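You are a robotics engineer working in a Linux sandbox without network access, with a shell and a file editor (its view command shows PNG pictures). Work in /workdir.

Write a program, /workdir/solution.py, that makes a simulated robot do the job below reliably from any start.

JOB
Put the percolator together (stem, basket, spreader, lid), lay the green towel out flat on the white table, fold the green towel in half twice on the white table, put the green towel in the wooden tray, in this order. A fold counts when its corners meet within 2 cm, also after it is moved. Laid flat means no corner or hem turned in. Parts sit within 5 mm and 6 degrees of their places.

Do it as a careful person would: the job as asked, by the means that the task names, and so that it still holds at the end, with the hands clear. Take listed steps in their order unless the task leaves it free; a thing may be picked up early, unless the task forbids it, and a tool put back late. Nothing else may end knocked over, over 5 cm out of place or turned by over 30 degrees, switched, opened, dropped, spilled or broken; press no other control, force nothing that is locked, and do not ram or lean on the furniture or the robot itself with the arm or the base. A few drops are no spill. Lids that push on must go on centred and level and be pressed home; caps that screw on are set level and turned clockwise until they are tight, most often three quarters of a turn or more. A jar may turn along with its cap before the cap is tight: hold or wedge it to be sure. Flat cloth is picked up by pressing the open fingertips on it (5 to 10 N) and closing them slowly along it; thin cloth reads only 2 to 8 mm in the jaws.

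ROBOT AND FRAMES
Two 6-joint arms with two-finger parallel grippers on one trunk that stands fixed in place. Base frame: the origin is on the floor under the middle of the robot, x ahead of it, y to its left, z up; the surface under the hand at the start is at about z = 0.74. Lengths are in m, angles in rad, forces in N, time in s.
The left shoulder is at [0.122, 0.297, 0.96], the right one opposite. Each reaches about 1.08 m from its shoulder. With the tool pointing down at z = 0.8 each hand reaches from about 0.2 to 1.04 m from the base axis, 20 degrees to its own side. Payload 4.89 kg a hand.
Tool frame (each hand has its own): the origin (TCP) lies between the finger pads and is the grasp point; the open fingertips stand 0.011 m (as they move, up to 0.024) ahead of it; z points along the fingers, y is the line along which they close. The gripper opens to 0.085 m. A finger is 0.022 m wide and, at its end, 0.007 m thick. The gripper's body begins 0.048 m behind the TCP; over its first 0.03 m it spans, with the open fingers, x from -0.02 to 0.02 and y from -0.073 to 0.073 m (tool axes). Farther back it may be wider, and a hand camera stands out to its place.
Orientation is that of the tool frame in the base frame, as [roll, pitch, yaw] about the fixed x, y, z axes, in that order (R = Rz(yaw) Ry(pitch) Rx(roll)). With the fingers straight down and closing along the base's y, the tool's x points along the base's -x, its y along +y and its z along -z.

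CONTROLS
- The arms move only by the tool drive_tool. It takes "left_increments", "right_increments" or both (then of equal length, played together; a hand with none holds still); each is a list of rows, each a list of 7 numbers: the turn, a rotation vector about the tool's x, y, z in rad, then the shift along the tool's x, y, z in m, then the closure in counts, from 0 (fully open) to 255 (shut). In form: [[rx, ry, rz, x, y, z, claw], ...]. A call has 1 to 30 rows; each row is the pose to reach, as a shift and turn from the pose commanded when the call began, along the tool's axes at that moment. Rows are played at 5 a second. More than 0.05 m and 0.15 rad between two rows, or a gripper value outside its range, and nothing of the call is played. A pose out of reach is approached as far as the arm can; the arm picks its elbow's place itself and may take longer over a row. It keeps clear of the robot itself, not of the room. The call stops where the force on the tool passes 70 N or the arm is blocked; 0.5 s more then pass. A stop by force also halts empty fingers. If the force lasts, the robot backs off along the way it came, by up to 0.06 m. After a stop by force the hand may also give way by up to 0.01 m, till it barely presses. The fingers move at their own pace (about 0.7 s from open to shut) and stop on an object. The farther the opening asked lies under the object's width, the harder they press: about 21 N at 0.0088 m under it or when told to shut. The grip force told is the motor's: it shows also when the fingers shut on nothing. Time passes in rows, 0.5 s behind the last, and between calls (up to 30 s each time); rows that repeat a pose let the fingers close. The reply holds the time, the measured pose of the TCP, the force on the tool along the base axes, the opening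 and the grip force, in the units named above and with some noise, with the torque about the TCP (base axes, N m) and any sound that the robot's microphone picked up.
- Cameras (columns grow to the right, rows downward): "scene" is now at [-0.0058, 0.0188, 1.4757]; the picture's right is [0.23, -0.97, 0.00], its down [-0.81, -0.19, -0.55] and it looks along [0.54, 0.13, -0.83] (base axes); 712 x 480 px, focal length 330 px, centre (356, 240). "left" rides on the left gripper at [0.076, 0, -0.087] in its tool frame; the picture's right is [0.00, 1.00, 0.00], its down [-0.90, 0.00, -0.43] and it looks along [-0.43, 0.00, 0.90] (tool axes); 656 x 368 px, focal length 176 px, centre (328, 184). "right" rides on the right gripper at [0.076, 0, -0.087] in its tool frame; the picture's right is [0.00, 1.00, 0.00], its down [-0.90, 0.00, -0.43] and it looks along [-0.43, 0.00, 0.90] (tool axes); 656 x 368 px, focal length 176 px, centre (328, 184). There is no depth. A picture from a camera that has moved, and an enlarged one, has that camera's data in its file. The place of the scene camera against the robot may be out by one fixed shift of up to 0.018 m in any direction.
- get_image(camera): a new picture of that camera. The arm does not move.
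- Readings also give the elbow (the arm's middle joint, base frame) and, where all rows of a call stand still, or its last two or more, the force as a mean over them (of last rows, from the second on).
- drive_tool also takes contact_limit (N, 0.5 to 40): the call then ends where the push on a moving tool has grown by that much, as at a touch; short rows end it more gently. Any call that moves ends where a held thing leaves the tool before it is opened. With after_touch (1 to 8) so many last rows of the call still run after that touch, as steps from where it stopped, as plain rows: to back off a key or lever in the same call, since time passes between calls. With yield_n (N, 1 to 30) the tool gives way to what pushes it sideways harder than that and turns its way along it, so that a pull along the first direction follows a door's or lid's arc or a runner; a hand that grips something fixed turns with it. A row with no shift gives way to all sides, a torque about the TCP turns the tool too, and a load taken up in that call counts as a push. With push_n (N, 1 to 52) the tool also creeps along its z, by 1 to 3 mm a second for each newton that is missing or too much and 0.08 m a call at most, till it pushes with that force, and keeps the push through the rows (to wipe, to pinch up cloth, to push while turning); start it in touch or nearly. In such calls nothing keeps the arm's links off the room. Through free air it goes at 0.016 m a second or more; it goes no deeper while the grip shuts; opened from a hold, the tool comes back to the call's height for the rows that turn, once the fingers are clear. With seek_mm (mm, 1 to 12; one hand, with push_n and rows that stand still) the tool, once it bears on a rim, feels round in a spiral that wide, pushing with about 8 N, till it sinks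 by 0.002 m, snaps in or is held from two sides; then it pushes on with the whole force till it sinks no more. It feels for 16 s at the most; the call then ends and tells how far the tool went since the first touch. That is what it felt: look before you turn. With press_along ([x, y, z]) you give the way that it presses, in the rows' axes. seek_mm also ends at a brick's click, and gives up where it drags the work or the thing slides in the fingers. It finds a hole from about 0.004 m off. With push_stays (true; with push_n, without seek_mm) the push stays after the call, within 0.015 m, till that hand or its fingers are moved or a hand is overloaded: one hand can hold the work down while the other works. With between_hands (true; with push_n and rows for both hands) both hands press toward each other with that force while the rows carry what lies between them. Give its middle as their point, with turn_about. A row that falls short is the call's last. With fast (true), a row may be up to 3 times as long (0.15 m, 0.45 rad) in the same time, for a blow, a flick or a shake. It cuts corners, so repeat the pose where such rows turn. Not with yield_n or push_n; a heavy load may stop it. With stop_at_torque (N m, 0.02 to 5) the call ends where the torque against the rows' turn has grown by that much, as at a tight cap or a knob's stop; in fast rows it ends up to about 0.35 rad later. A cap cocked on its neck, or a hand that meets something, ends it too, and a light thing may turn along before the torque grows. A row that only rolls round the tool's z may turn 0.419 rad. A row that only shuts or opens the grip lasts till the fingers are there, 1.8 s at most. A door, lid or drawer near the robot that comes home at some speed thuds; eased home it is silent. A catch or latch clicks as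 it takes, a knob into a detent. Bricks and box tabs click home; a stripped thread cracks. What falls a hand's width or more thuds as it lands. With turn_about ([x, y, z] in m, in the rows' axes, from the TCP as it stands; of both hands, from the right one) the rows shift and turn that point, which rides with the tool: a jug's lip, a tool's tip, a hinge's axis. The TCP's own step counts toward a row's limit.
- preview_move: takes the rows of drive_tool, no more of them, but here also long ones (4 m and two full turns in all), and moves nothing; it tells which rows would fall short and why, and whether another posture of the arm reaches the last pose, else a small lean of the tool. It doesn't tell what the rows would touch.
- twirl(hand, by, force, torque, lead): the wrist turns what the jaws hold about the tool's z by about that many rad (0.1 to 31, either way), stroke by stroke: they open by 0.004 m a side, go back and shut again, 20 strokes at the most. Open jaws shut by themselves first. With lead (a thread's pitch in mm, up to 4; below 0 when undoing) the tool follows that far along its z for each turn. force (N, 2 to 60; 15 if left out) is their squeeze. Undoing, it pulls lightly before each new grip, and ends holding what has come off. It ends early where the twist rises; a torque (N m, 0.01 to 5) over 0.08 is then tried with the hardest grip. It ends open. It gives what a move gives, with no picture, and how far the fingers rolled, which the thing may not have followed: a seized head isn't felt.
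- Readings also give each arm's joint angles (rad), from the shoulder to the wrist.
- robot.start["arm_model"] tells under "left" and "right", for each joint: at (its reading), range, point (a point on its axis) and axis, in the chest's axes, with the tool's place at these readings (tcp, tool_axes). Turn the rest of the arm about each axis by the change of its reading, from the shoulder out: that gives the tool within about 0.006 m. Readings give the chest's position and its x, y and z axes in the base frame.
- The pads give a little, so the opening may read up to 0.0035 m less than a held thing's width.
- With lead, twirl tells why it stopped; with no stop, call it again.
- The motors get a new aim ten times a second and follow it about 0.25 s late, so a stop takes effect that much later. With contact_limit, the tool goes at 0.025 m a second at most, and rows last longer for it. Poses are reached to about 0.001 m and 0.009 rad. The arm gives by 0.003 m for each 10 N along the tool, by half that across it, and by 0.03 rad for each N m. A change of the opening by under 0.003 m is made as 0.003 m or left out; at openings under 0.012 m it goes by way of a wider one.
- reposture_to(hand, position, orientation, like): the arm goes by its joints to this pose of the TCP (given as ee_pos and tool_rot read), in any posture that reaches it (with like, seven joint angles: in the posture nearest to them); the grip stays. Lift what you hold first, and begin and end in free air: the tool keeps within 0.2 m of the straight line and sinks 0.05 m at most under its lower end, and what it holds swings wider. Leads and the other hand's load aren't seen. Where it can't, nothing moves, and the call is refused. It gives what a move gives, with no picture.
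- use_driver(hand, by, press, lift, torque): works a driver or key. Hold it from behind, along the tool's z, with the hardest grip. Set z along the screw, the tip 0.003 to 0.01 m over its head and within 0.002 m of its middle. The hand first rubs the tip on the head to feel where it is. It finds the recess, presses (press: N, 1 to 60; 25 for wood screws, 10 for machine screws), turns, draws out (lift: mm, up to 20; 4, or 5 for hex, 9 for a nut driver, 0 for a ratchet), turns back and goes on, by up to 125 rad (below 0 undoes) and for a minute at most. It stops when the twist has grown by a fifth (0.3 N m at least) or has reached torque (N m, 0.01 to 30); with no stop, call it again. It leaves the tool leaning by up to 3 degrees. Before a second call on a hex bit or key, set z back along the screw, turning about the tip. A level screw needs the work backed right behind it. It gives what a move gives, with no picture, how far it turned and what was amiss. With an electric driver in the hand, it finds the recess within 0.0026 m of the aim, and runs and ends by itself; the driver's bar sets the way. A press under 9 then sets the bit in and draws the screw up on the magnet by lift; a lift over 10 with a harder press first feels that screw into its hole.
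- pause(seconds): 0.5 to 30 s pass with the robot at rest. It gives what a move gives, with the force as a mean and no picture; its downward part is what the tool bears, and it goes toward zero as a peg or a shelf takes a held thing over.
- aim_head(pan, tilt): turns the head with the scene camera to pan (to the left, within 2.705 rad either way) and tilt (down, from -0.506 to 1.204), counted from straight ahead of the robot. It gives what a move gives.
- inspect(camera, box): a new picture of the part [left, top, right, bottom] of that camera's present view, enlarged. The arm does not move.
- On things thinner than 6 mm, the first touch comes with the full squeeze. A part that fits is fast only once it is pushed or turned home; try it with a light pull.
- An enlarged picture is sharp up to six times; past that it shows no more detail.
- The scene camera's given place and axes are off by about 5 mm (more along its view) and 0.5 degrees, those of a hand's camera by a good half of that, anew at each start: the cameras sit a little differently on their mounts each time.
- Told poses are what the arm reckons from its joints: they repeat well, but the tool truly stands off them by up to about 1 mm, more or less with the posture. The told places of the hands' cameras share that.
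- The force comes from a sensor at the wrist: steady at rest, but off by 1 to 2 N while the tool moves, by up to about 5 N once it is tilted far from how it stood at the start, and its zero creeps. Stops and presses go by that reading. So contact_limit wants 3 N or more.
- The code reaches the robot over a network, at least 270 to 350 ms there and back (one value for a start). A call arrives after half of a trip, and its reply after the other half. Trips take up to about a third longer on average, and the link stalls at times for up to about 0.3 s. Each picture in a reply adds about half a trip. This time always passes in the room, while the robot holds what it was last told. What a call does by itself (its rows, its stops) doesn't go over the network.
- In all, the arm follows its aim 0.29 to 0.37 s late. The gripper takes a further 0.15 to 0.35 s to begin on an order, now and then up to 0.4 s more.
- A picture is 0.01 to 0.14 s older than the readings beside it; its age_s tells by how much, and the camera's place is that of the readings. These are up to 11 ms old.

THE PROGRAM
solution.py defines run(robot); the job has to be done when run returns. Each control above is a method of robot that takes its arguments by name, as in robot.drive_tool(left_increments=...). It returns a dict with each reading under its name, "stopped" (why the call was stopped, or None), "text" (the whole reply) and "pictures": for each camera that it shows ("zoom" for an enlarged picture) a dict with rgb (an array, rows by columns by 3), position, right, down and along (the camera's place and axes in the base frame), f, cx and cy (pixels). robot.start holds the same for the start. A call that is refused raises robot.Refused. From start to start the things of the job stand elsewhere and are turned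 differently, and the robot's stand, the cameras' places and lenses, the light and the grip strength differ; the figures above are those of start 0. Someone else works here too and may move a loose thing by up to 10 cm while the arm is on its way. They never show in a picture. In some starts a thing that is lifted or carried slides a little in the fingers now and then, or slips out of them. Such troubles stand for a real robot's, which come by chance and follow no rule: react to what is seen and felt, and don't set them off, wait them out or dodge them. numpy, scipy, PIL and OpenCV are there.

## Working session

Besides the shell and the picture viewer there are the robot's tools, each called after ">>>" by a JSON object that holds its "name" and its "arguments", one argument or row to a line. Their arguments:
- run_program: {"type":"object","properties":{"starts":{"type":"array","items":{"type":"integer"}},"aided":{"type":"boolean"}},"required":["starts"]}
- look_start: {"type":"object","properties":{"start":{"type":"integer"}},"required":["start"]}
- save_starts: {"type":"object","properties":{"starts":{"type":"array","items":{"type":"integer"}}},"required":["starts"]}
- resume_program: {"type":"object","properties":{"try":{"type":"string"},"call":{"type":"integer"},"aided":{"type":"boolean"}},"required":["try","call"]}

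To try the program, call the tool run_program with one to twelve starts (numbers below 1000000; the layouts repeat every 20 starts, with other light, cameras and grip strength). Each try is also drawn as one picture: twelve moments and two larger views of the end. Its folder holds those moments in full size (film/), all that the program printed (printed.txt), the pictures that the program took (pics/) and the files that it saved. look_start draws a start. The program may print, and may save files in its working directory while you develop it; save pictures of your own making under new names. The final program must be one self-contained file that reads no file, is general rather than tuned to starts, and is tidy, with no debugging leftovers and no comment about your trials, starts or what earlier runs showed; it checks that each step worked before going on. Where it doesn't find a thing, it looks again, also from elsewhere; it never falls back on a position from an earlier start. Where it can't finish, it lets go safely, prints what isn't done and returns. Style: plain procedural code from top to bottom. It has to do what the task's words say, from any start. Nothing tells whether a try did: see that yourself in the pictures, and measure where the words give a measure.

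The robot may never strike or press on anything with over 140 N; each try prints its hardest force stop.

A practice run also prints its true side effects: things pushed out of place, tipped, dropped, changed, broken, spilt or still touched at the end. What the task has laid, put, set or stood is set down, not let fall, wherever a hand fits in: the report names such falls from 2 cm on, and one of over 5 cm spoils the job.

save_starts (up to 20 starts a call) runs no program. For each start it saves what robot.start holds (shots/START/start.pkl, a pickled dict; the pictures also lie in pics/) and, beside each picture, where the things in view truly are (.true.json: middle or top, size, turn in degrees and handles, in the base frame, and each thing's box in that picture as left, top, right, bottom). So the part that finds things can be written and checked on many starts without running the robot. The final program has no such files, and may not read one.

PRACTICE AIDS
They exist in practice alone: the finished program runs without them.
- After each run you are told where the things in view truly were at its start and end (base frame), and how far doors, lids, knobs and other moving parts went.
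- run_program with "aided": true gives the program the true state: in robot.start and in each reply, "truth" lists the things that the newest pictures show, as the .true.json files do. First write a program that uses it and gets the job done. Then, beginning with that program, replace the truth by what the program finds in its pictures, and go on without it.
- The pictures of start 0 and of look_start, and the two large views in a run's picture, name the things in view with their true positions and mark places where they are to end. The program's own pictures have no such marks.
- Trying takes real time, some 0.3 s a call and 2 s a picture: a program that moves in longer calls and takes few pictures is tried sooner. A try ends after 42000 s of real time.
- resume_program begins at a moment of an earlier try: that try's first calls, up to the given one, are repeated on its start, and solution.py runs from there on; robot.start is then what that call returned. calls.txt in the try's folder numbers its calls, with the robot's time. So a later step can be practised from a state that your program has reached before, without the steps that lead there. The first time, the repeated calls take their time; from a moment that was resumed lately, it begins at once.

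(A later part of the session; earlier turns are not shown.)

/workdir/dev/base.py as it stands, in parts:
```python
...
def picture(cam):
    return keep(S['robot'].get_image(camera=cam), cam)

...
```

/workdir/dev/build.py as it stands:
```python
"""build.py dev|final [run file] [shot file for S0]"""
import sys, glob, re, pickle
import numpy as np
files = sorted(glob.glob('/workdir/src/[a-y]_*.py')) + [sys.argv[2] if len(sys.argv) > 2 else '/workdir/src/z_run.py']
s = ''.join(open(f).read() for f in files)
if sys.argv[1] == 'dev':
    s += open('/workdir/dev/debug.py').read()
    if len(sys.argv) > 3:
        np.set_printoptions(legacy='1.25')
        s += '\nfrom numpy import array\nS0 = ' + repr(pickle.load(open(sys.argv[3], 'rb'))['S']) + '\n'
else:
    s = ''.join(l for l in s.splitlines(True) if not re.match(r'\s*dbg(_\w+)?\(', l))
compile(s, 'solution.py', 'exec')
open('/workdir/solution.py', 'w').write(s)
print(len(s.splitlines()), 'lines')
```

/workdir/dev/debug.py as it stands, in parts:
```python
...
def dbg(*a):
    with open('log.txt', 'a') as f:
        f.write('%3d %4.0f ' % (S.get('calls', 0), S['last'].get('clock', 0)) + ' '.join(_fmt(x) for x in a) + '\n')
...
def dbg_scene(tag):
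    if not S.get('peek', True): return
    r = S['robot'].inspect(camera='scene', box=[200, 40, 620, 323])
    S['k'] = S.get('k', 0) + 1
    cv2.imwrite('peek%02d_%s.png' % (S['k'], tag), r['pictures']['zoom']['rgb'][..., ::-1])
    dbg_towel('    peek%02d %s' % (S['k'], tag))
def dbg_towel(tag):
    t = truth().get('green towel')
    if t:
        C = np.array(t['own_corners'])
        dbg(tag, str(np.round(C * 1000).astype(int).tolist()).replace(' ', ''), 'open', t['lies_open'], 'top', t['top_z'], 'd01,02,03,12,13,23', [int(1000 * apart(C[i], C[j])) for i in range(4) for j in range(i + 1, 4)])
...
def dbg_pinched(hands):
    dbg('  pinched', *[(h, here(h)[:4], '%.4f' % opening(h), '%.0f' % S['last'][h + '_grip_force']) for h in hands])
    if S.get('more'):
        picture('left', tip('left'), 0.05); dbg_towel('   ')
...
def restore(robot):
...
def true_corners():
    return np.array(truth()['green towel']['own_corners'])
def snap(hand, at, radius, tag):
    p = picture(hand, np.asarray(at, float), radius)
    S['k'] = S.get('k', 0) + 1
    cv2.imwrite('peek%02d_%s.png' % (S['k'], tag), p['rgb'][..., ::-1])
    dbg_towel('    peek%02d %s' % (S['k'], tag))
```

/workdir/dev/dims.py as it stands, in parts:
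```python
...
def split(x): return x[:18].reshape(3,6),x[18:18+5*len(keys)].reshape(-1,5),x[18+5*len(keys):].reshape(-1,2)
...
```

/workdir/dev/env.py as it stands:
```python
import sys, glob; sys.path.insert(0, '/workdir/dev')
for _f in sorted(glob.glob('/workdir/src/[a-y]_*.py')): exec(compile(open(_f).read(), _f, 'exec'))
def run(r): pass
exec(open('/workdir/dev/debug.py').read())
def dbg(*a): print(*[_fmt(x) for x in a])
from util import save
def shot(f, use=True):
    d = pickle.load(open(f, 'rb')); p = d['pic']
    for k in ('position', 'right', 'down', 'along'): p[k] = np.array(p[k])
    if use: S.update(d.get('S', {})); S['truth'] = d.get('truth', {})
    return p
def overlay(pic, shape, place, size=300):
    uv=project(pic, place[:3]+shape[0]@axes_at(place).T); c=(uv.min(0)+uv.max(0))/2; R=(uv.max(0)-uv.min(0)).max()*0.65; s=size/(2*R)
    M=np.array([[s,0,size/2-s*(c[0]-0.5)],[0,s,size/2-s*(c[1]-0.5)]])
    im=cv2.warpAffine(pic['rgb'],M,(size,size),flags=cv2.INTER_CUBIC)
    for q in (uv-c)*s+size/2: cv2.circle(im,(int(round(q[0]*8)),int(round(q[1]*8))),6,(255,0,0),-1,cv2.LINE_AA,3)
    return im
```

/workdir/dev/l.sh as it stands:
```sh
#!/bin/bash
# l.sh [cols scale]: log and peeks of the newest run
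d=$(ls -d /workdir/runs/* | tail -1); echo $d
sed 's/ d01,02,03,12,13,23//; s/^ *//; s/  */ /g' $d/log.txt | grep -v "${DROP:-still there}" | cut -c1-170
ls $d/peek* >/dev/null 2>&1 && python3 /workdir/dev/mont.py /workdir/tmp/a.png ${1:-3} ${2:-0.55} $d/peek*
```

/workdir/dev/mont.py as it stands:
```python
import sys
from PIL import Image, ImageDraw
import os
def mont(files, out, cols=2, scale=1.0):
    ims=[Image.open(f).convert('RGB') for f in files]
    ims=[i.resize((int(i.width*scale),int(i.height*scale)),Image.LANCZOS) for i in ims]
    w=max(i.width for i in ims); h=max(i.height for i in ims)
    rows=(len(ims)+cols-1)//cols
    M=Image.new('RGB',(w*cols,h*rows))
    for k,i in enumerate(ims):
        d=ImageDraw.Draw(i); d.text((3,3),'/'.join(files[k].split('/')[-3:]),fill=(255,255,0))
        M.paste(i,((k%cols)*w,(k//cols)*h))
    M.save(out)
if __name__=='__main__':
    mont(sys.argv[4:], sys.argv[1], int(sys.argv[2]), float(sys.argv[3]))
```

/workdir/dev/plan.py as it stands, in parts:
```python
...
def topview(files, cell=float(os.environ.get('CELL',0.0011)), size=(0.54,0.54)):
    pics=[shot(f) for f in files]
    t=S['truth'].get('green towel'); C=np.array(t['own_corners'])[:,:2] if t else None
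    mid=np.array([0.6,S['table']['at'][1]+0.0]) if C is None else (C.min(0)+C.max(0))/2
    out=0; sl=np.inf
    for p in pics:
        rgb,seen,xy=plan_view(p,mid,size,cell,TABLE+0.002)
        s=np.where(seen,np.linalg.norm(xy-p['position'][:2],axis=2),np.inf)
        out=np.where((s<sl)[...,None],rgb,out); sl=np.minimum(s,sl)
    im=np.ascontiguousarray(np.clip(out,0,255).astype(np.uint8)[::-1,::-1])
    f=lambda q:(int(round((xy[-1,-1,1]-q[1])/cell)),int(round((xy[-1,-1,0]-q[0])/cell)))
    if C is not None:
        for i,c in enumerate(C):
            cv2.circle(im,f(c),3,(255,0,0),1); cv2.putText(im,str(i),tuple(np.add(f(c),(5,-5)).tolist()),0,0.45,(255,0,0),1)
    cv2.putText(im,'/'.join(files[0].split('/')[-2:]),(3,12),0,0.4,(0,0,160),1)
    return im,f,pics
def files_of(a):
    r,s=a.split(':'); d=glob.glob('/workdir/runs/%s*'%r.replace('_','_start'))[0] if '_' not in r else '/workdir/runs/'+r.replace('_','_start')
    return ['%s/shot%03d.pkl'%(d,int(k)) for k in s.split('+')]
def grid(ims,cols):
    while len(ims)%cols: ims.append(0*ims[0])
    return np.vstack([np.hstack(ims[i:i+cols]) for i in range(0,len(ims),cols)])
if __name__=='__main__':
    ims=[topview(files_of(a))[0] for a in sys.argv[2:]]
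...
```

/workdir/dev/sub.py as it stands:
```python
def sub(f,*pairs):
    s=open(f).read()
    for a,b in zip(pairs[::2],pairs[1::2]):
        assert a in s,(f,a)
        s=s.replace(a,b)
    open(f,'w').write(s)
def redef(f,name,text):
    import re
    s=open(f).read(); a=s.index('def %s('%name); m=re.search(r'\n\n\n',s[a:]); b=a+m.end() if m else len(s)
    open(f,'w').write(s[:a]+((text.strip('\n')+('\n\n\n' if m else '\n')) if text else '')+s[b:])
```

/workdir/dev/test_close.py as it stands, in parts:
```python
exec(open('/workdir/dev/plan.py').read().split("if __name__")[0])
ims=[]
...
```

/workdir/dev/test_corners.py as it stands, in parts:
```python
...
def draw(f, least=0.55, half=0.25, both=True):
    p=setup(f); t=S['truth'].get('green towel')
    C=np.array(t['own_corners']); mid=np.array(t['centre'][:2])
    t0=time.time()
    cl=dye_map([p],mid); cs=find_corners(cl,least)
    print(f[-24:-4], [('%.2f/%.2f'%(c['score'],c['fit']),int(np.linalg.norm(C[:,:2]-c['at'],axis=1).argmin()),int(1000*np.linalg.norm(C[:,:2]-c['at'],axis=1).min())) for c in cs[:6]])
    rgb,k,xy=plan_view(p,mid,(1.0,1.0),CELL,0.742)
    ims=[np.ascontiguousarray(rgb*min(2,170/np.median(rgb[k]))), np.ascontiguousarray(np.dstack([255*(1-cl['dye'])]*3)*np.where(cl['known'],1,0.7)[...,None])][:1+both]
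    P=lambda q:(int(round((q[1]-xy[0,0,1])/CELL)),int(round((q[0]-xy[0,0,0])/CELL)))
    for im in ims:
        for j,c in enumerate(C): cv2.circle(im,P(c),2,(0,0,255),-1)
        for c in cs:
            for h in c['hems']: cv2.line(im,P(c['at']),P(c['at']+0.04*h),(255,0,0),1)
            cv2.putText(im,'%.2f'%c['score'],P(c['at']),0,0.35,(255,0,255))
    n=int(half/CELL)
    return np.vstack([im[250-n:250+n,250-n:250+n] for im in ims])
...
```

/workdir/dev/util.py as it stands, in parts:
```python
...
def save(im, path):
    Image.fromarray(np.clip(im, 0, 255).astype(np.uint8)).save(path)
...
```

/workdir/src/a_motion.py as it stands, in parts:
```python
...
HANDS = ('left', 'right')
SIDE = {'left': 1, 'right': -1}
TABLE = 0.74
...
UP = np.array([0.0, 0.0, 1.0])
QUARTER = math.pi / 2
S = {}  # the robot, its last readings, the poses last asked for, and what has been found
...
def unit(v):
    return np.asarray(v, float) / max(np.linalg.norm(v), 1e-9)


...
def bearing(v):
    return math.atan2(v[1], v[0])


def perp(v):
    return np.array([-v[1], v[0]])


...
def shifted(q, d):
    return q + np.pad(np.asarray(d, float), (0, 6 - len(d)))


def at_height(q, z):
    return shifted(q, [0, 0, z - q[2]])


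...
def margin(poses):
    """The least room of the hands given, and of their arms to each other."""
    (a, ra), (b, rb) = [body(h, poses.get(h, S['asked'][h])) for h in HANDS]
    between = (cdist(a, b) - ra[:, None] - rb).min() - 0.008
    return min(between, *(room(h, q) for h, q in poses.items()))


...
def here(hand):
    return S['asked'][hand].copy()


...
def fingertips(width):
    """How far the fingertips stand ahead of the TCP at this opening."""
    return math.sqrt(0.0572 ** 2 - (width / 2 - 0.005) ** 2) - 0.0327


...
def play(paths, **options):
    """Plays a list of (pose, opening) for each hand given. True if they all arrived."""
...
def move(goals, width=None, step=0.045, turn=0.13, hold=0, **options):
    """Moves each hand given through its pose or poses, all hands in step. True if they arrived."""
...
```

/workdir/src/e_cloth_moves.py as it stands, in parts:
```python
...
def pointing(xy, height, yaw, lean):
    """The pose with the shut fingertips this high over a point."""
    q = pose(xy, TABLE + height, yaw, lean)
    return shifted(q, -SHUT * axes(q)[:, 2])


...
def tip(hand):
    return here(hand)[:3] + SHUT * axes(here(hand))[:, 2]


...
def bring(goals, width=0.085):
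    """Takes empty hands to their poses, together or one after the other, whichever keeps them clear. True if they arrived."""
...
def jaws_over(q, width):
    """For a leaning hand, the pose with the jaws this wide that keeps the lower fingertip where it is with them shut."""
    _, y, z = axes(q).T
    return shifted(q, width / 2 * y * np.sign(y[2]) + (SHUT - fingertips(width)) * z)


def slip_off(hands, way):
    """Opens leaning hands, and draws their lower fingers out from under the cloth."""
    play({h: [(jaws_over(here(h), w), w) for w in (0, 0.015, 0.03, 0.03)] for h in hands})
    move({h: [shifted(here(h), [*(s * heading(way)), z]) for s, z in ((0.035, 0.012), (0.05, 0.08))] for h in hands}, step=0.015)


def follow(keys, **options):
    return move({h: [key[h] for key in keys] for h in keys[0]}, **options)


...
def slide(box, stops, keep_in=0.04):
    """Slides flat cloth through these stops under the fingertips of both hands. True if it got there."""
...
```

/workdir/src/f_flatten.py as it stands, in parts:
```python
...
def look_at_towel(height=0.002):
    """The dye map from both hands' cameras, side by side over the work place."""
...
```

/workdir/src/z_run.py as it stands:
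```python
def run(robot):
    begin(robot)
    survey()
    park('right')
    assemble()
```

>>> {"name": "resume_program", "arguments": {
  "try": "050_start31",
  "call": 139,
  "aided": true
}}

```text
start 31: the program ran to its end; ended at 444 s after 60 calls; force stops 0; side effects: none; picture: runs/063_start31/film.png
truly, at the start (base frame, m): pump stem middle [0.588, 0.564, 0.811], turned 146.0 degrees; coffee basket middle [0.442, 0.565, 0.769], turned -5.0 degrees; spreader disc middle [0.322, 0.584, 0.755], turned 170.0 degrees; percolator lid middle [0.329, 0.338, 0.767], turned 93.0 degrees; green towel middle [0.491, 0.155, 0.757], its own corners [[0.467, 0.282, 0.741], [0.403, 0.184, 0.741], [0.571, 0.094, 0.741], [0.537, 0.273, 0.741]], 31% lying open; white table top [0.625, 0.045, 0.74], turned -90.0 degrees; linen tray top [0.472, -0.373, 0.745], turned -104.0 degrees; percolator pot middle [0.495, 0.385, 0.814], turned -90.0 degrees; draining board middle [0.425, 0.445, 0.744], turned -90.0 degrees
truly, at the end (base frame, m): pump stem middle [0.588, 0.564, 0.811], turned 146.0 degrees; coffee basket middle [0.442, 0.565, 0.769], turned -5.0 degrees; spreader disc middle [0.322, 0.584, 0.755], turned 170.0 degrees; percolator lid middle [0.329, 0.338, 0.767], turned 93.0 degrees; green towel middle [0.56, 0.034, 0.744], its own corners [[0.652, 0.115, 0.741], [0.645, 0.138, 0.746], [0.634, 0.142, 0.743], [0.638, 0.131, 0.746]], 27% lying open; white table top [0.625, 0.045, 0.74], turned -90.0 degrees; linen tray top [0.472, -0.373, 0.745], turned -104.0 degrees; percolator pot middle [0.495, 0.385, 0.814], turned -90.0 degrees; wooden tray middle [0.472, -0.373, 0.754], turned -104.0 degrees; draining board middle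 [0.425, 0.445, 0.744], turned -90.0 degrees
```

```bash
cd /workdir; DROP='still there\|peek.. r ' dev/l.sh 4 0.6
```

```text
/workdir/runs/063_start31
6 313 sheet c1: 2 z 3 b0.05 h0.06 s 5 | c0: 1 z 3 b0.02 h0.13 s16 | c3: 4 z 1 b0.26 h0.13 s 7 | c2: 3 z 1 b0.01 h0.03 s15 | 0.980 0.750
6 313 FLAT [[763,-91,743],[310,-113,743],[293,177,741],[743,196,741]] open 0.980 top 0.750 (453 541 287 290 531 450)
6 313 FOLD -0.083 0.061 [0.5285 0.0426]
13 336 pinched (left [ 0.5225 0.155 0.766 -1.5096] 0.0023 7) (right [ 0.5353 -0.0705 0.7652 1.632 ] 0.0021 26)
14 336 peek01 l [[746,-95,743],[327,-114,743],[309,181,741],[727,198,741]] open 0.920 top 0.765 (419 516 293 295 507 418)
16 339 pinched (left [ 0.5223 0.1555 0.7728 -1.5096] 0.0023 8) (right [ 0.5346 -0.0704 0.7738 1.632 ] 0.0021 26)
16 339 lay 0.054 end [ 0.55 -0.06] way 4.712 margin 0.031
18 346 peek03 hanging [[700,285,768],[688,232,762],[404,242,762],[424,241,768]] open 0.080 top 0.989 (54 299 279 284 264 20)
20 352 peek04 laid [[699,149,743],[695,149,741],[397,146,741],[407,149,741]] open 0.500 top 0.763 (4 302 292 298 288 10)
20 352 pinched (left [ 0.4369 -0.06 0.7723 0. ] 0.0023 7) (right [ 0.6631 -0.06 0.7723 3.1416] 0.0021 26)
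21 352 peek05 l [[699,149,743],[695,149,741],[397,146,741],[407,149,741]] open 0.500 top 0.763 (4 302 292 298 288 10)
29 368 pack #10 [292. 298. 226. 224.] fill 0.976
29 368 truth [[699,149,744],[695,149,741],[398,148,741],[407,150,741]] open 0.510 top 0.753 (5 301 292 297 288 9)
29 368 FOLD -0.083 -0.004 [0.551 0.041]
36 390 pinched (left [ 0.5532 0.1214 0.767 -1.5752] 0.0036 7) (right [ 0.5507 -0.0389 0.7661 1.5664] 0.0040 3)
37 390 peek07 l [[683,147,744],[684,147,741],[419,154,741],[428,156,741]] open 0.450 top 0.758 (3 264 255 265 256 9)
39 393 pinched (left [ 0.553 0.1215 0.7747 -1.5752] 0.0032 6) (right [ 0.5508 -0.0393 0.7737 1.5664] 0.0021 26)
46 413 pinched (right [ 0.5508 -0.0385 0.7658 1.5664] 0.0040 8)
48 415 pinched (right [ 0.55 -0.0392 0.7723 1.5664] 0.0036 8)
49 415 lay 0.704 end [ 0.575 -0.02 ] way -1.309 margin 0.022
51 422 peek11 hanging [[619,210,764],[620,220,759],[606,221,757],[605,221,779]] open 0.090 top 0.913 (11 18 23 14 25 22)
53 427 peek12 laid [[652,115,741],[646,138,745],[635,142,743],[638,131,746]] open 0.260 top 0.773 (24 31 21 11 10 11)
53 427 pinched (left [ 0.6571 -0.016 0.7729 -2.8798] 0.0032 6) (right [ 0.5019 -0.0576 0.7729 0.2618] 0.0036 7)
55 432 stopped: short left hand out of reach, approached as far as the arm can: row 5 (row 5: joint 3 at its end (1 is at the shoulder); short by 0.015 m and 0.0 rad) 0.0
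56 433 stopped: short left hand out of reach, approached as far as the arm can: row 2 (row 2: joint 3 at its end (1 is at the shoulder); short by 0.018 m and 0.0 rad) 0.0
60 443 pack #18 [225. 229. 156. 152.] fill 0.950
60 443 truth [[652,115,741],[645,138,746],[634,142,743],[638,131,746]] open 0.270 top 0.761 (24 32 21 12 9 12)
60 443 real time 542
```

View /workdir/tmp/a.png

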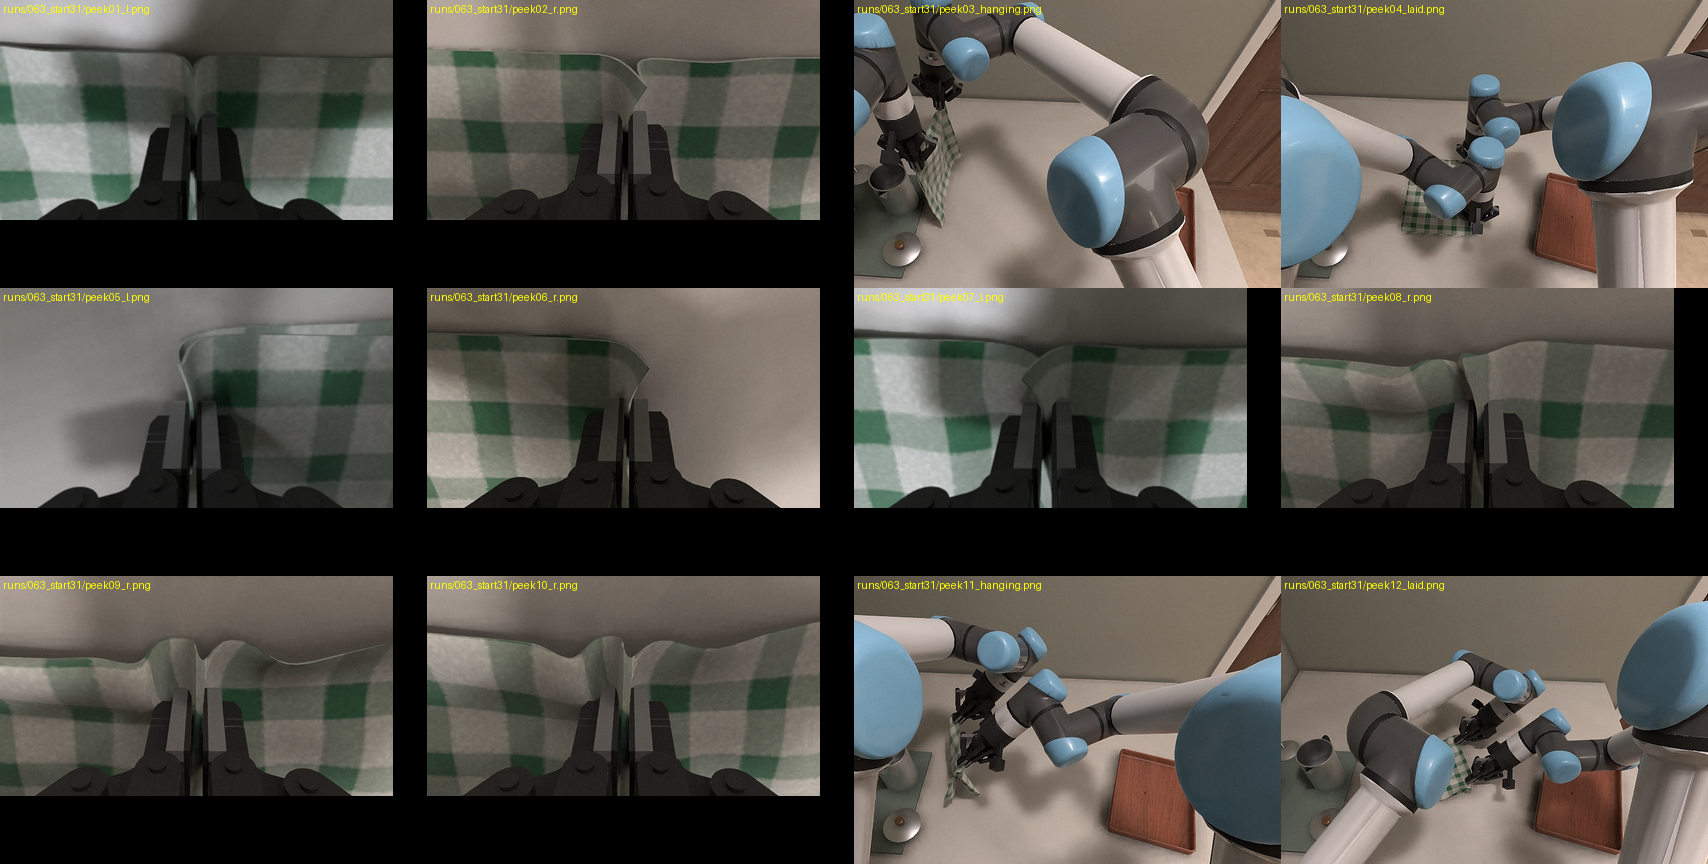

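```bash
cd /workdir && cat > dev/zoom.py <<'E'
"""zoom.py out.png size cx,cy run:shots ..."""
import sys
src=open('/workdir/dev/plan.py').read().split("if __name__")[0].replace("mid=np.array([0.6,S['table']['at'][1]+0.0]) if C is None else (C.min(0)+C.max(0))/2","mid=np.array(t['centre'][:2])")
exec(src)
size=float(sys.argv[2])
ims=[topview(files_of(a),size/520,(size,size))[0] for a in sys.argv[3:]]
cv2.imwrite(sys.argv[1],grid(ims,min(int(os.environ.get('COLS',3)),len(ims)))[...,::-1])
E
python3 dev/zoom.py tmp/b.png 0.36 063_31:9+10 063_31:17 && python3 - <<'E'
from PIL import Image
a=Image.open('/workdir/tmp/b.png'); b=Image.open('/workdir/runs/063_start31/peek11_hanging.png').crop((110,230,290,410)).resize((520,520),Image.BICUBIC)
c=Image.new('RGB',(a.width+520,520)); c.paste(a,(0,0)); c.paste(b,(a.width,0)); c.save('/workdir/tmp/a.png')
E
```

```text
(no output)
```

View /workdir/tmp/a.png

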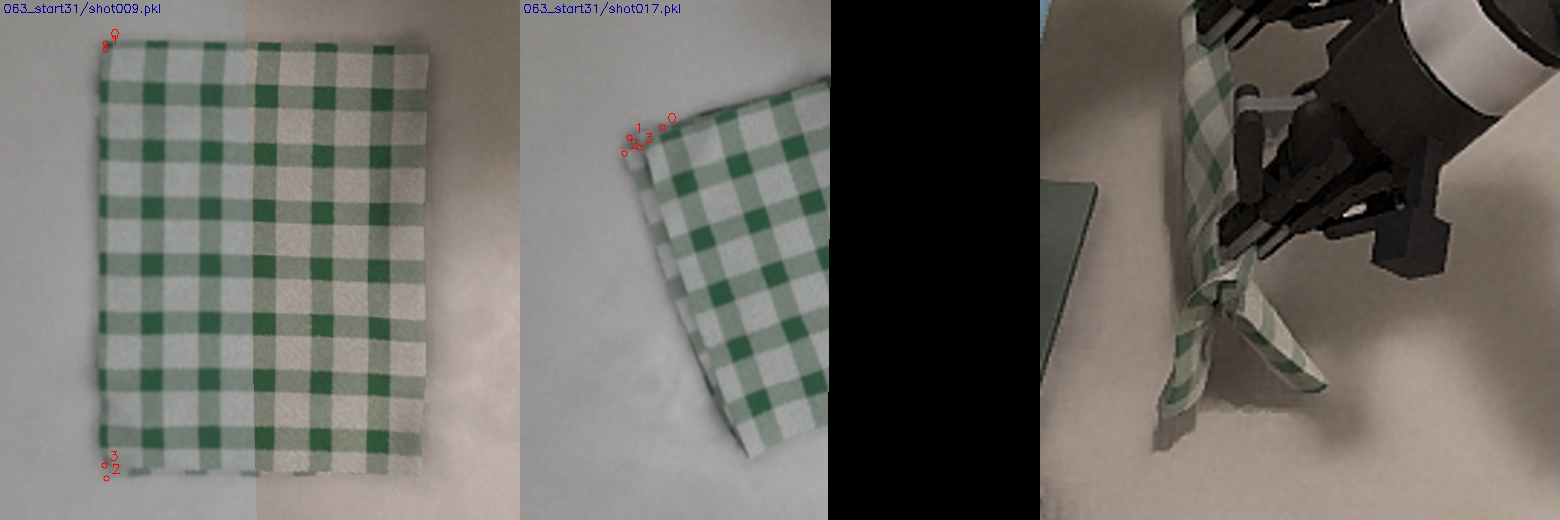

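```bash
cd /workdir && python3 - <<'E'
from PIL import Image
a=Image.open('runs/063_start31/film.png'); print(a.size)
a.crop((0,a.height*0.56,a.width,a.height)).save('tmp/a.png')
E
cat dev/layouts.py | head -20; python3 dev/layouts.py 2>/dev/null | head -24
```

```text
(1280, 1000)
import json,glob,numpy as np
def things(s):
    d={}
    for f in sorted(glob.glob(f'/workdir/shots/{s}/pics/*.true.json')):
        t=json.load(open(f)); t=t['things'] if isinstance(t,dict) else t
        d.update({o['name']:o for o in t})
    return d
if __name__=='__main__':
  for s in range(20):
    d=things(s)
    T=d['white table']; W=d.get('wooden tray') or d.get('linen tray')
    tc=T.get('centre') or T.get('top')
    if W is None: print(s,tc,'no tray seen'); continue
    c=np.array((W.get('centre') or W.get('top'))[:2]); a=np.radians(W['yaw']+90)
    u=np.array([np.cos(a),np.sin(a)]); v=np.array([-u[1],u[0]])
    L=c-0.11*u+0.06*v; R=c+0.06*u+0.06*v
    print(s, 'table',tc[:2],'tray',c,round(np.degrees(a)),'left %.2f right %.2f'%(np.linalg.norm(L-[0.06,0.42]),np.linalg.norm(R-[0.06,-0.42])), 'pot', d.get('percolator pot',{}).get('centre'), 'towel', d.get('green towel',{}).get('centre'))
0 table [0.675, 0.145] tray [ 0.554 -0.25 ] 17 left 0.74 right 0.59 pot [0.546, 0.485, 0.814] towel [0.541, 0.255, 0.757]
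1 table [0.675, -0.005] tray [ 0.532 -0.443] 0 left 0.88 right 0.53 pot [0.546, 0.335, 0.814] towel [0.541, 0.105, 0.757]
2 table [0.675, 0.095] tray [ 0.498 -0.316] 6 left 0.76 right 0.52 pot [0.546, 0.435, 0.814] towel [0.541, 0.205, 0.757]
3 table [0.775, 0.195] tray [ 0.643 -0.222] -26 left 0.74 right 0.70 pot [0.646, 0.535, 0.814] towel [0.641, 0.305, 0.757]
4 table [0.775, 0.045] tray [ 0.597 -0.373] 11 left 0.86 right 0.60 pot [0.646, 0.385, 0.814] towel [0.641, 0.155, 0.757]
5 table [0.725, 0.095] tray [ 0.601 -0.329] 8 left 0.82 right 0.61 pot [0.596, 0.435, 0.814] towel [0.591, 0.205, 0.757]
6 table [0.725, 0.145] tray [ 0.528 -0.253] -25 left 0.69 right 0.58 pot [0.595, 0.485, 0.814] towel [0.591, 0.255, 0.757]
7 table [0.675, 0.145] tray [ 0.503 -0.29 ] 7 left 0.74 right 0.53 pot [0.546, 0.485, 0.814] towel [0.541, 0.255, 0.757]
8 table [0.825, 0.195] tray [ 0.609 -0.187] 11 left 0.71 right 0.67 pot [0.696, 0.535, 0.814] towel [0.691, 0.305, 0.757]
9 table [0.775, 0.045] tray [ 0.638 -0.388] -1 left 0.88 right 0.65 pot [0.646, 0.385, 0.814] towel [0.641, 0.155, 0.757]
10 table [0.775, 0.095] tray [ 0.68  -0.302] -24 left 0.83 right 0.71 pot [0.646, 0.435, 0.814] towel [0.641, 0.205, 0.757]
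11 table [0.625, 0.045] tray [ 0.472 -0.373] -15 left 0.78 right 0.49 pot [0.496, 0.385, 0.814] towel [0.491, 0.155, 0.757]
12 table [0.675, 0.045] tray [ 0.484 -0.352] -7 left 0.77 right 0.51 pot [0.545, 0.385, 0.814] towel [0.541, 0.155, 0.757]
13 table [0.725, 0.145] tray [ 0.586 -0.297] 12 left 0.79 right 0.60 pot [0.595, 0.485, 0.814] towel [0.591, 0.255, 0.757]
14 table [0.725, -0.005] tray [ 0.588 -0.411] 13 left 0.90 right 0.58 pot [0.596, 0.335, 0.814] towel [0.591, 0.105, 0.757]
15 table [0.725, 0.045] tray [ 0.596 -0.358] 26 left 0.87 right 0.58 pot [0.596, 0.385, 0.814] towel [0.591, 0.155, 0.757]
16 table [0.725, 0.095] tray [ 0.625 -0.33 ] -11 left 0.82 right 0.65 pot [0.596, 0.435, 0.814] towel [0.591, 0.205, 0.757]
17 table [0.725, 0.095] tray [ 0.61  -0.348] 21 left 0.86 right 0.60 pot [0.596, 0.435, 0.814] towel [0.591, 0.205, 0.757]
18 table [0.725, -0.005] tray [ 0.627 -0.396] 15 left 0.90 right 0.62 pot [0.596, 0.335, 0.814] towel [0.591, 0.105, 0.757]
19 table [0.725, -0.005] tray [ 0.577 -0.395] -12 left 0.85 right 0.59 pot [0.596, 0.335, 0.814] towel [0.591, 0.105, 0.757]
```

View /workdir/tmp/a.png

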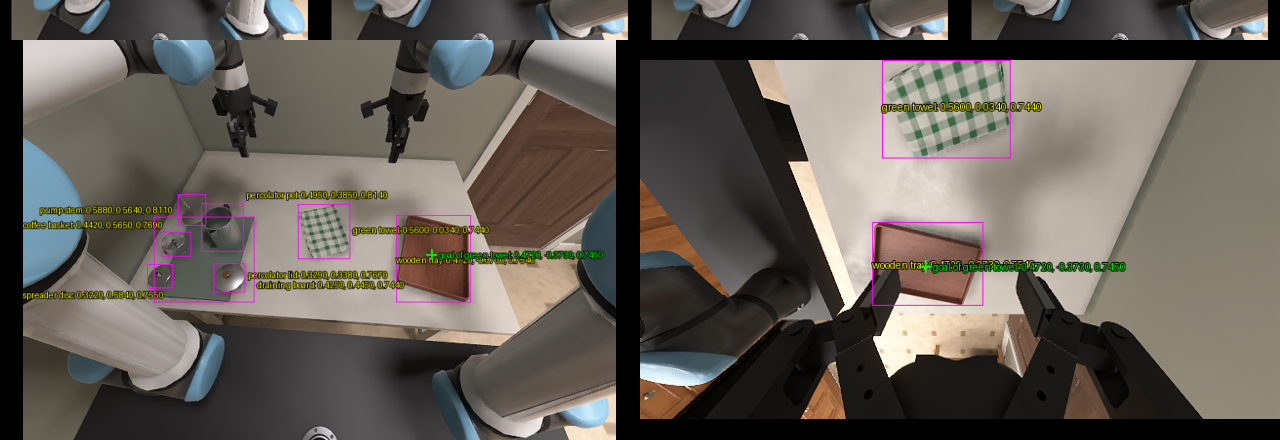

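```bash
cd /workdir && cat > dev/r3.py <<'E'


def run(robot):
    restore(robot)
    picture('left', np.append(S['middle'], TABLE), 0.1)
    C = true_corners()[:, :2]
    dbg_towel('start')
    near, far = C[2:].mean(0), C[:2].mean(0)
    u = unit(far - near); v = perp(u); way = bearing(u)
    d, w, inside = 0.035, 0.046, 0.013
    a0 = near + inside * u - d * v
    qa = pointing(a0 + w / 2 * v, 0.005, way - np.pi, -0.06 * v)
    b0 = near + inside * u - (0.223 - 0.018) * v
    qb = pointing(b0, 0.006, way + np.pi, 0.8 * v)
    closing = [(shifted(jaws_over(qb, x), -0.7 * x * v), x) for x in (0.05, 0.04, 0.03, 0.022, 0.015, 0, 0)]
    before = closing[0][0]
    dbg('margin', margin({'left': qa, 'right': qb}))
    bring({'left': at_height(qa, TABLE + 0.07), 'right': shifted(before, 0.05 * UP)}, w)
    move({'right': shifted(before, 0.01 * UP), 'left': at_height(qa, TABLE + fingertips(w) + 0.008)}, step=0.03)
    move({'right': shifted(before, -0.004 * UP)}, step=0.002, contact_limit=3)
    play({'right': [(shifted(q, (here('right')[2] - before[2] + 0.001) * UP), x) for q, x in closing]})
    move({'left': here('left')}, hold=4, push_n=8)
    play({'left': [(shifted(here('left'), -(w - x) / 2 * v), x) for x in (*np.arange(w, 0.019, -0.0055), 0.016)]}, push_n=10)
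    move({'left': here('left')}, width=0.0, push_n=10)
    dbg_pinched(HANDS)
    for h in HANDS:
        snap(h, tip(h), 0.05, 'pinched' + h[0])
    C = true_corners()[:, :2]; far = C[:2].mean(0)
    starts = {h: tip(h)[:2] for h in HANDS}
    def goal(far):
        return {'left': far - inside * u - 0.03 * v, 'right': far - inside * u - 0.205 * v}
    ends = goal(far)
    top = 0.147 - inside - 0.002
    def key(t, z, lean=0.8):
        return {h: pointing(starts[h] + t * (ends[h] - starts[h]) - SIDE[h] * 0.004 * v * (t < 1), z, way - SIDE[h] * np.pi * (1 - t), -SIDE[h] * (lean if h == 'left' else 0.8) * v) for h in HANDS}
    keys = [key(0.02, 0.02, 0.3), key(0.2, 0.5 * top), key(0.42, 0.94 * top), key(0.5, top), key(0.85, 0.3 * top + 0.015)]
    dbg([margin(k) for k in keys])
    follow(keys[:4], step=0.02)
    dbg_scene('top')
    follow(keys[4:], step=0.02)
    dbg_scene('over')
    ends = goal(true_corners()[:2, :2].mean(0))
    follow([key(1, 0.016)], step=0.015, hold=1)
    dbg_pinched(HANDS)
    for h in HANDS:
        snap(h, tip(h), 0.06, 'down' + h[0])
    slip_off(['left'], bearing(v))
    snap('left', np.append(far, TABLE), 0.06, 'off')
    slip_off(['right'], bearing(-v))
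    look_at_towel()
    dbg_towel('end #%d' % S['n'])
E
python3 dev/build.py dev dev/r3.py runs/047_start31/shot027.pkl; sed -n '160,172p' runs/063_start31/calls.txt | cut -c1-100
```

```text
1649 lines
160 352.5 s inspect
161 353.0 s inspect
162 355.5 s drive_tool
163 357.0 s drive_tool
164 358.3 s drive_tool
165 365.6 s drive_tool
166 368.1 s drive_tool
167 368.4 s inspect
168 369.0 s inspect
169 375.4 s drive_tool
170 375.7 s inspect
171 376.4 s inspect
172 379.3 s drive_tool
```

>>> {"name": "resume_program", "arguments": {
  "try": "063_start31",
  "call": 169,
  "aided": true
}}

```text
start 31: the program ran to its end; ended at 430 s after 29 calls; force stops 0; side effects: none; picture: runs/064_start31/film.png
truly, at the start (base frame, m): pump stem middle [0.588, 0.564, 0.811], turned 146.0 degrees; coffee basket middle [0.442, 0.565, 0.769], turned -5.0 degrees; spreader disc middle [0.322, 0.584, 0.755], turned 170.0 degrees; percolator lid middle [0.329, 0.338, 0.767], turned 93.0 degrees; green towel middle [0.491, 0.155, 0.757], its own corners [[0.467, 0.282, 0.741], [0.403, 0.184, 0.741], [0.571, 0.094, 0.741], [0.537, 0.273, 0.741]], 31% lying open; white table top [0.625, 0.045, 0.74], turned -90.0 degrees; linen tray top [0.472, -0.373, 0.745], turned -104.0 degrees; percolator pot middle [0.495, 0.385, 0.814], turned -90.0 degrees; draining board middle [0.425, 0.445, 0.744], turned -90.0 degrees
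truly, at the end (base frame, m): pump stem middle [0.588, 0.564, 0.811], turned 146.0 degrees; coffee basket middle [0.442, 0.565, 0.769], turned -5.0 degrees; spreader disc middle [0.322, 0.584, 0.755], turned 170.0 degrees; percolator lid middle [0.329, 0.338, 0.767], turned 93.0 degrees; green towel middle [0.621, 0.061, 0.745], its own corners [[0.699, 0.163, 0.743], [0.693, 0.164, 0.741], [0.692, 0.162, 0.757], [0.68, 0.162, 0.755]], 26% lying open; white table top [0.625, 0.045, 0.74], turned -90.0 degrees; linen tray top [0.472, -0.373, 0.745], turned -104.0 degrees; percolator pot middle [0.495, 0.385, 0.814], turned -90.0 degrees; wooden tray middle [0.472, -0.373, 0.754], turned -104.0 degrees; draining board middle [0.425, 0.445, 0.744], turned -90.0 degrees
```

```bash
cd /workdir; DROP='still there\|peek.. [a-z]*[dn]r ' dev/l.sh 4 0.6
```

```text
/workdir/runs/064_start31
4 377 start [[699,149,744],[695,149,741],[398,148,741],[407,150,741]] open 0.510 top 0.753 (5 301 292 297 288 9)
4 377 margin 0.003
8 388 stopped: stopped in row 7 (right hand): the force on the tool changed by as much as was asked; the commanded pose now lies on the row's line, as far along as t 0.00
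12 402 pinched (left [ 0.4155 0.1229 0.7665 -3.1416] 0.0036 2) (right [ 0.4155 -0.0734 0.7609 3.1416] 0.0021 26)
13 402 peek01 pinchedl [[679,164,744],[673,165,741],[406,131,741],[421,123,752]] open 0.480 top 0.767 (6 275 261 269 255 20)
14 402 (0.018 0.015 0.048 0.045 0.027)
16 407 peek03 top [[687,165,744],[682,166,741],[515,133,872],[538,133,873]] open 0.300 top 0.887 (5 216 199 214 198 23)
18 411 peek04 over [[688,165,744],[682,166,741],[612,117,813],[623,137,801]] open 0.270 top 0.813 (6 113 90 111 89 25)
19 414 pinched (left [0.672 0.1529 0.7729 0. ] 0.0027 26) (right [ 0.672 -0.0569 0.7729 0. ] 0.0023 26)
20 414 peek05 downl [[699,163,744],[693,165,741],[673,129,778],[669,143,763]] open 0.250 top 0.778 (7 54 40 55 39 20)
24 419 peek07 off [[699,163,743],[694,164,741],[692,162,757],[680,162,755]] open 0.260 top 0.761 (5 15 22 16 19 12)
29 428 end #8 [[699,163,743],[693,164,741],[692,162,757],[680,162,755]] open 0.260 top 0.762 (6 15 22 16 19 12)
29 428 real time 464
```

View /workdir/tmp/a.png

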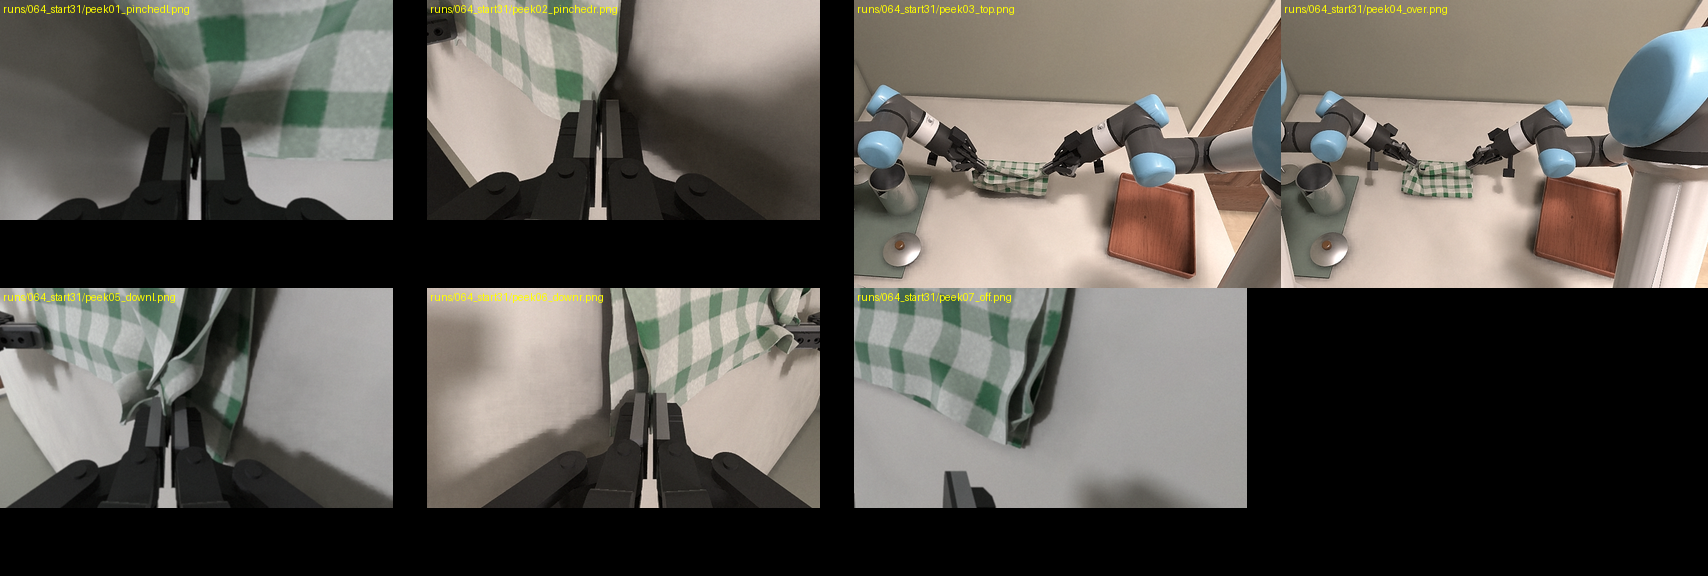

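```bash
cd /workdir && cp dev/r3.py dev/r3_pinch.py && cat > dev/r3.py <<'E'


def run(robot):
    restore(robot)
    picture('left', np.append(S['middle'], TABLE), 0.1)
    C = true_corners()[:, :2]
    dbg_towel('start')
    near, far = C[2:].mean(0), C[:2].mean(0)
    u = unit(far - near); v = perp(u); way = bearing(u)
    inside, deep, lean, w = 0.013, 0.022, 1.0, 0.025
    b0 = near + inside * u - (0.223 - 0.018) * v
    qb = pointing(b0, 0.006, way + np.pi, 0.8 * v)
    closing = [(shifted(jaws_over(qb, x), -0.7 * x * v), x) for x in (0.05, 0.04, 0.03, 0.022, 0.015, 0, 0)]
    before = closing[0][0]
    def qa(s, into, z=0.008):
        return pointing(near - s * v + into * u, z, way - QUARTER, lean * u)
    dbg('margin', margin({'left': jaws_over(qa(0.165, deep), w), 'right': shifted(qb, 0.05 * UP)}), margin({'left': qa(0.013, deep), 'right': qb}))
    bring({'left': jaws_over(qa(0.15, -0.02, 0.05), w), 'right': shifted(before, 0.05 * UP)}, 0.05)
    move({'right': shifted(before, 0.008 * UP)}, step=0.03)
    move({'right': shifted(before, -0.004 * UP)}, step=0.002, contact_limit=3)
    play({'right': [(shifted(q, (here('right')[2] - before[2] + 0.001) * UP), x) for q, x in closing], 'left': [(here('left'), w)]})
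    snap('right', tip('right'), 0.05, 'spine')
    move({'right': shifted(here('right'), [*(0.015 * v), 0.045]), 'left': jaws_over(qa(0.155, -0.015), w)}, step=0.015)
    snap('left', tip('left'), 0.06, 'before')
    move({'left': jaws_over(qa(0.155, deep), w)}, step=0.012)
    snap('left', tip('left'), 0.06, 'in')
    for s in (0.1, 0.05, 0.015):
        move({'left': jaws_over(qa(s, deep), w), 'right': pointing(b0 + 0.005 * v, 0.025, way + np.pi, 0.8 * v)}, step=0.012)
        snap('left', tip('left'), 0.06, 'at')
    play({'left': [(jaws_over(qa(0.015, deep), x), x) for x in (0.015, 0, 0)]})
    dbg_pinched(HANDS)
    snap('left', tip('left'), 0.06, 'shut')
    dbg_scene('shut')
E
python3 dev/build.py dev dev/r3.py runs/047_start31/shot027.pkl
```

```text
1631 lines
```

>>> {"name": "resume_program", "arguments": {
  "try": "063_start31",
  "call": 169,
  "aided": true
}}

```text
start 31: the program ran to its end; ended at 401 s after 21 calls; force stops 0; side effects: green towel is still touched; picture: runs/065_start31/film.png
truly, at the start (base frame, m): pump stem middle [0.588, 0.564, 0.811], turned 146.0 degrees; coffee basket middle [0.442, 0.565, 0.769], turned -5.0 degrees; spreader disc middle [0.322, 0.584, 0.755], turned 170.0 degrees; percolator lid middle [0.329, 0.338, 0.767], turned 93.0 degrees; green towel middle [0.491, 0.155, 0.757], its own corners [[0.467, 0.282, 0.741], [0.403, 0.184, 0.741], [0.571, 0.094, 0.741], [0.537, 0.273, 0.741]], 31% lying open; white table top [0.625, 0.045, 0.74], turned -90.0 degrees; linen tray top [0.472, -0.373, 0.745], turned -104.0 degrees; percolator pot middle [0.495, 0.385, 0.814], turned -90.0 degrees; draining board middle [0.425, 0.445, 0.744], turned -90.0 degrees
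truly, at the end (base frame, m): pump stem middle [0.588, 0.564, 0.811], turned 146.0 degrees; coffee basket middle [0.442, 0.565, 0.769], turned -5.0 degrees; spreader disc middle [0.322, 0.584, 0.755], turned 170.0 degrees; percolator lid middle [0.329, 0.338, 0.767], turned 93.0 degrees; green towel middle [0.549, 0.043, 0.743], its own corners [[0.699, 0.149, 0.744], [0.695, 0.149, 0.741], [0.398, 0.148, 0.741], [0.407, 0.15, 0.741]], 50% lying open; white table top [0.625, 0.045, 0.74], turned -90.0 degrees; wooden tray middle [0.472, -0.373, 0.754], turned -104.0 degrees; percolator pot middle [0.495, 0.385, 0.814], turned -90.0 degrees
~~~~~~~~~~~~~~~~~^^^^^^^^^^^^^^^^^^^^^^^^^^^^^^^^^^^^^^^^^^^^^^^^^^^^^^^^^^^^^^^^^^^^^^^^^^^^
  File "solution.py", line 1587, in g
    r = f(**kw)
           ~~~~~~~~~~~~^^
Refused: row 1 steps farther than a row can; nothing moved
```

```bash
cd /workdir; dev/l.sh 4 0.6
```

```text
/workdir/runs/065_start31
4 377 start [[699,149,744],[695,149,741],[398,148,741],[407,150,741]] open 0.510 top 0.753 (5 301 292 297 288 9)
4 377 margin 0.003 0.003
8 388 stopped: stopped in row 6 (right hand): the force on the tool changed by as much as was asked; the commanded pose now lies on the row's line, as far along as t 0.00
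10 390 peek01 spine [[699,149,744],[695,149,741],[398,148,741],[407,150,741]] open 0.510 top 0.753 (5 301 292 297 288 9)
11 392 stopped: short left hand out of reach, approached as far as the arm can: row 2 (row 2: the arm would meet the robot's body; short by 0.004 m and 0.0 rad) 0.024 0.0
12 392 peek02 before [[699,149,744],[695,149,741],[398,148,741],[407,150,741]] open 0.500 top 0.771 (5 301 292 297 288 9)
13 395 stopped: short left hand out of reach, approached as far as the arm can: row 1 (row 1: the arm would meet the robot's body; short by 0.01 m and 0.0 rad) 0.046 0.00
14 395 peek03 in [[699,149,744],[695,149,741],[398,148,741],[407,150,741]] open 0.500 top 0.771 (5 301 292 297 288 9)
15 396 stopped: short left hand out of reach, approached as far as the arm can: row 1 (row 1: the arm would meet the robot's body; short by 0.011 m and 0.0 rad) 0.003 0.0
16 396 peek04 at [[699,149,744],[695,149,741],[398,148,741],[407,150,741]] open 0.500 top 0.771 (5 301 292 297 288 9)
17 398 stopped: short left hand out of reach, approached as far as the arm can: row 1 (row 1: the arm would meet the robot's body; short by 0.011 m and 0.0 rad) 0.003 0.0
18 398 peek05 at [[699,149,744],[695,149,741],[398,148,741],[407,150,741]] open 0.500 top 0.770 (5 301 292 297 288 9)
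19 400 stopped: short left hand out of reach, approached as far as the arm can: row 1 (row 1: the arm would meet the robot's body; short by 0.011 m and 0.0 rad) 0.002 0.0
20 400 peek06 at [[699,149,744],[695,149,741],[398,148,741],[407,150,741]] open 0.500 top 0.770 (5 301 292 297 288 9)
20 400 Traceback (most recent call last):
File "solution.py", line 1603, in run
_run(_Spy(robot))
~~~~^^^^^^^^^^^^^
File "solution.py", line 1520, in run
play({'left': [(jaws_over(qa(0.015, deep), x), x) for x in (0.015, 0, 0)]})
~~~~^^^^^^^^^^^^^^^^^^^^^^^^^^^^^^^^^^^^^^^^^^^^^^^^^^^^^^^^^^^^^^^^^^^^^^^
File "solution.py", line 185, in play
S['last'] = S['robot'].drive_tool(**{h + '_increments': rows_for(here(h), part[h]) for h in part}, **options)
~~~~~~~~~~~~~~~~~~~~~^^^^^^^^^^^^^^^^^^^^^^^^^^^^^^^^^^^^^^^^^^^^^^^^^^^^^^^^^^^^^^^^^^^^^^^^^^^^
File "solution.py", line 1587, in g
r = f(**kw)
~~~~~~~~~~~~^^
Refused: row 1 steps farther than a row can; nothing moved

20 400 real time 79
```

View /workdir/tmp/a.png

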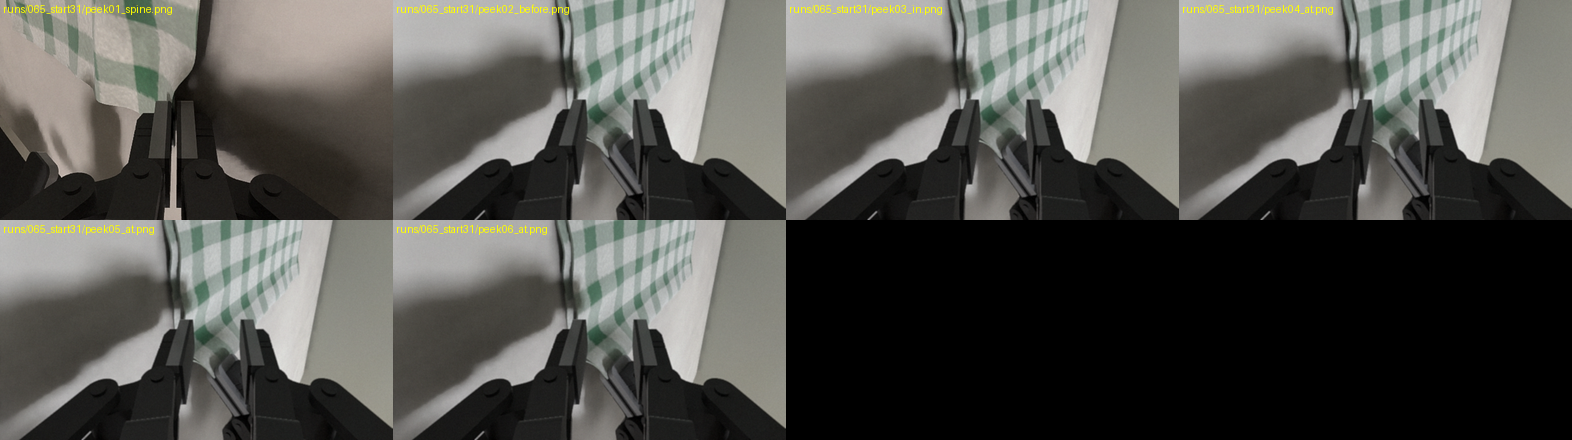

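```bash
cd /workdir && python3 - <<'E'
import sys; sys.path.insert(0,'dev')
from sub import *
sub('dev/r3.py',"""    restore(robot)
""","""    restore(robot)
    slide({'at': np.array([0.551, 0.041]), 'turn': 0.0, 'size': np.array([0.297, 0.224])}, [[0.645, 0.07, 0.0]], 0.03)
""")
E
python3 dev/build.py dev dev/r3.py runs/047_start31/shot027.pkl
```

```text
1632 lines
```

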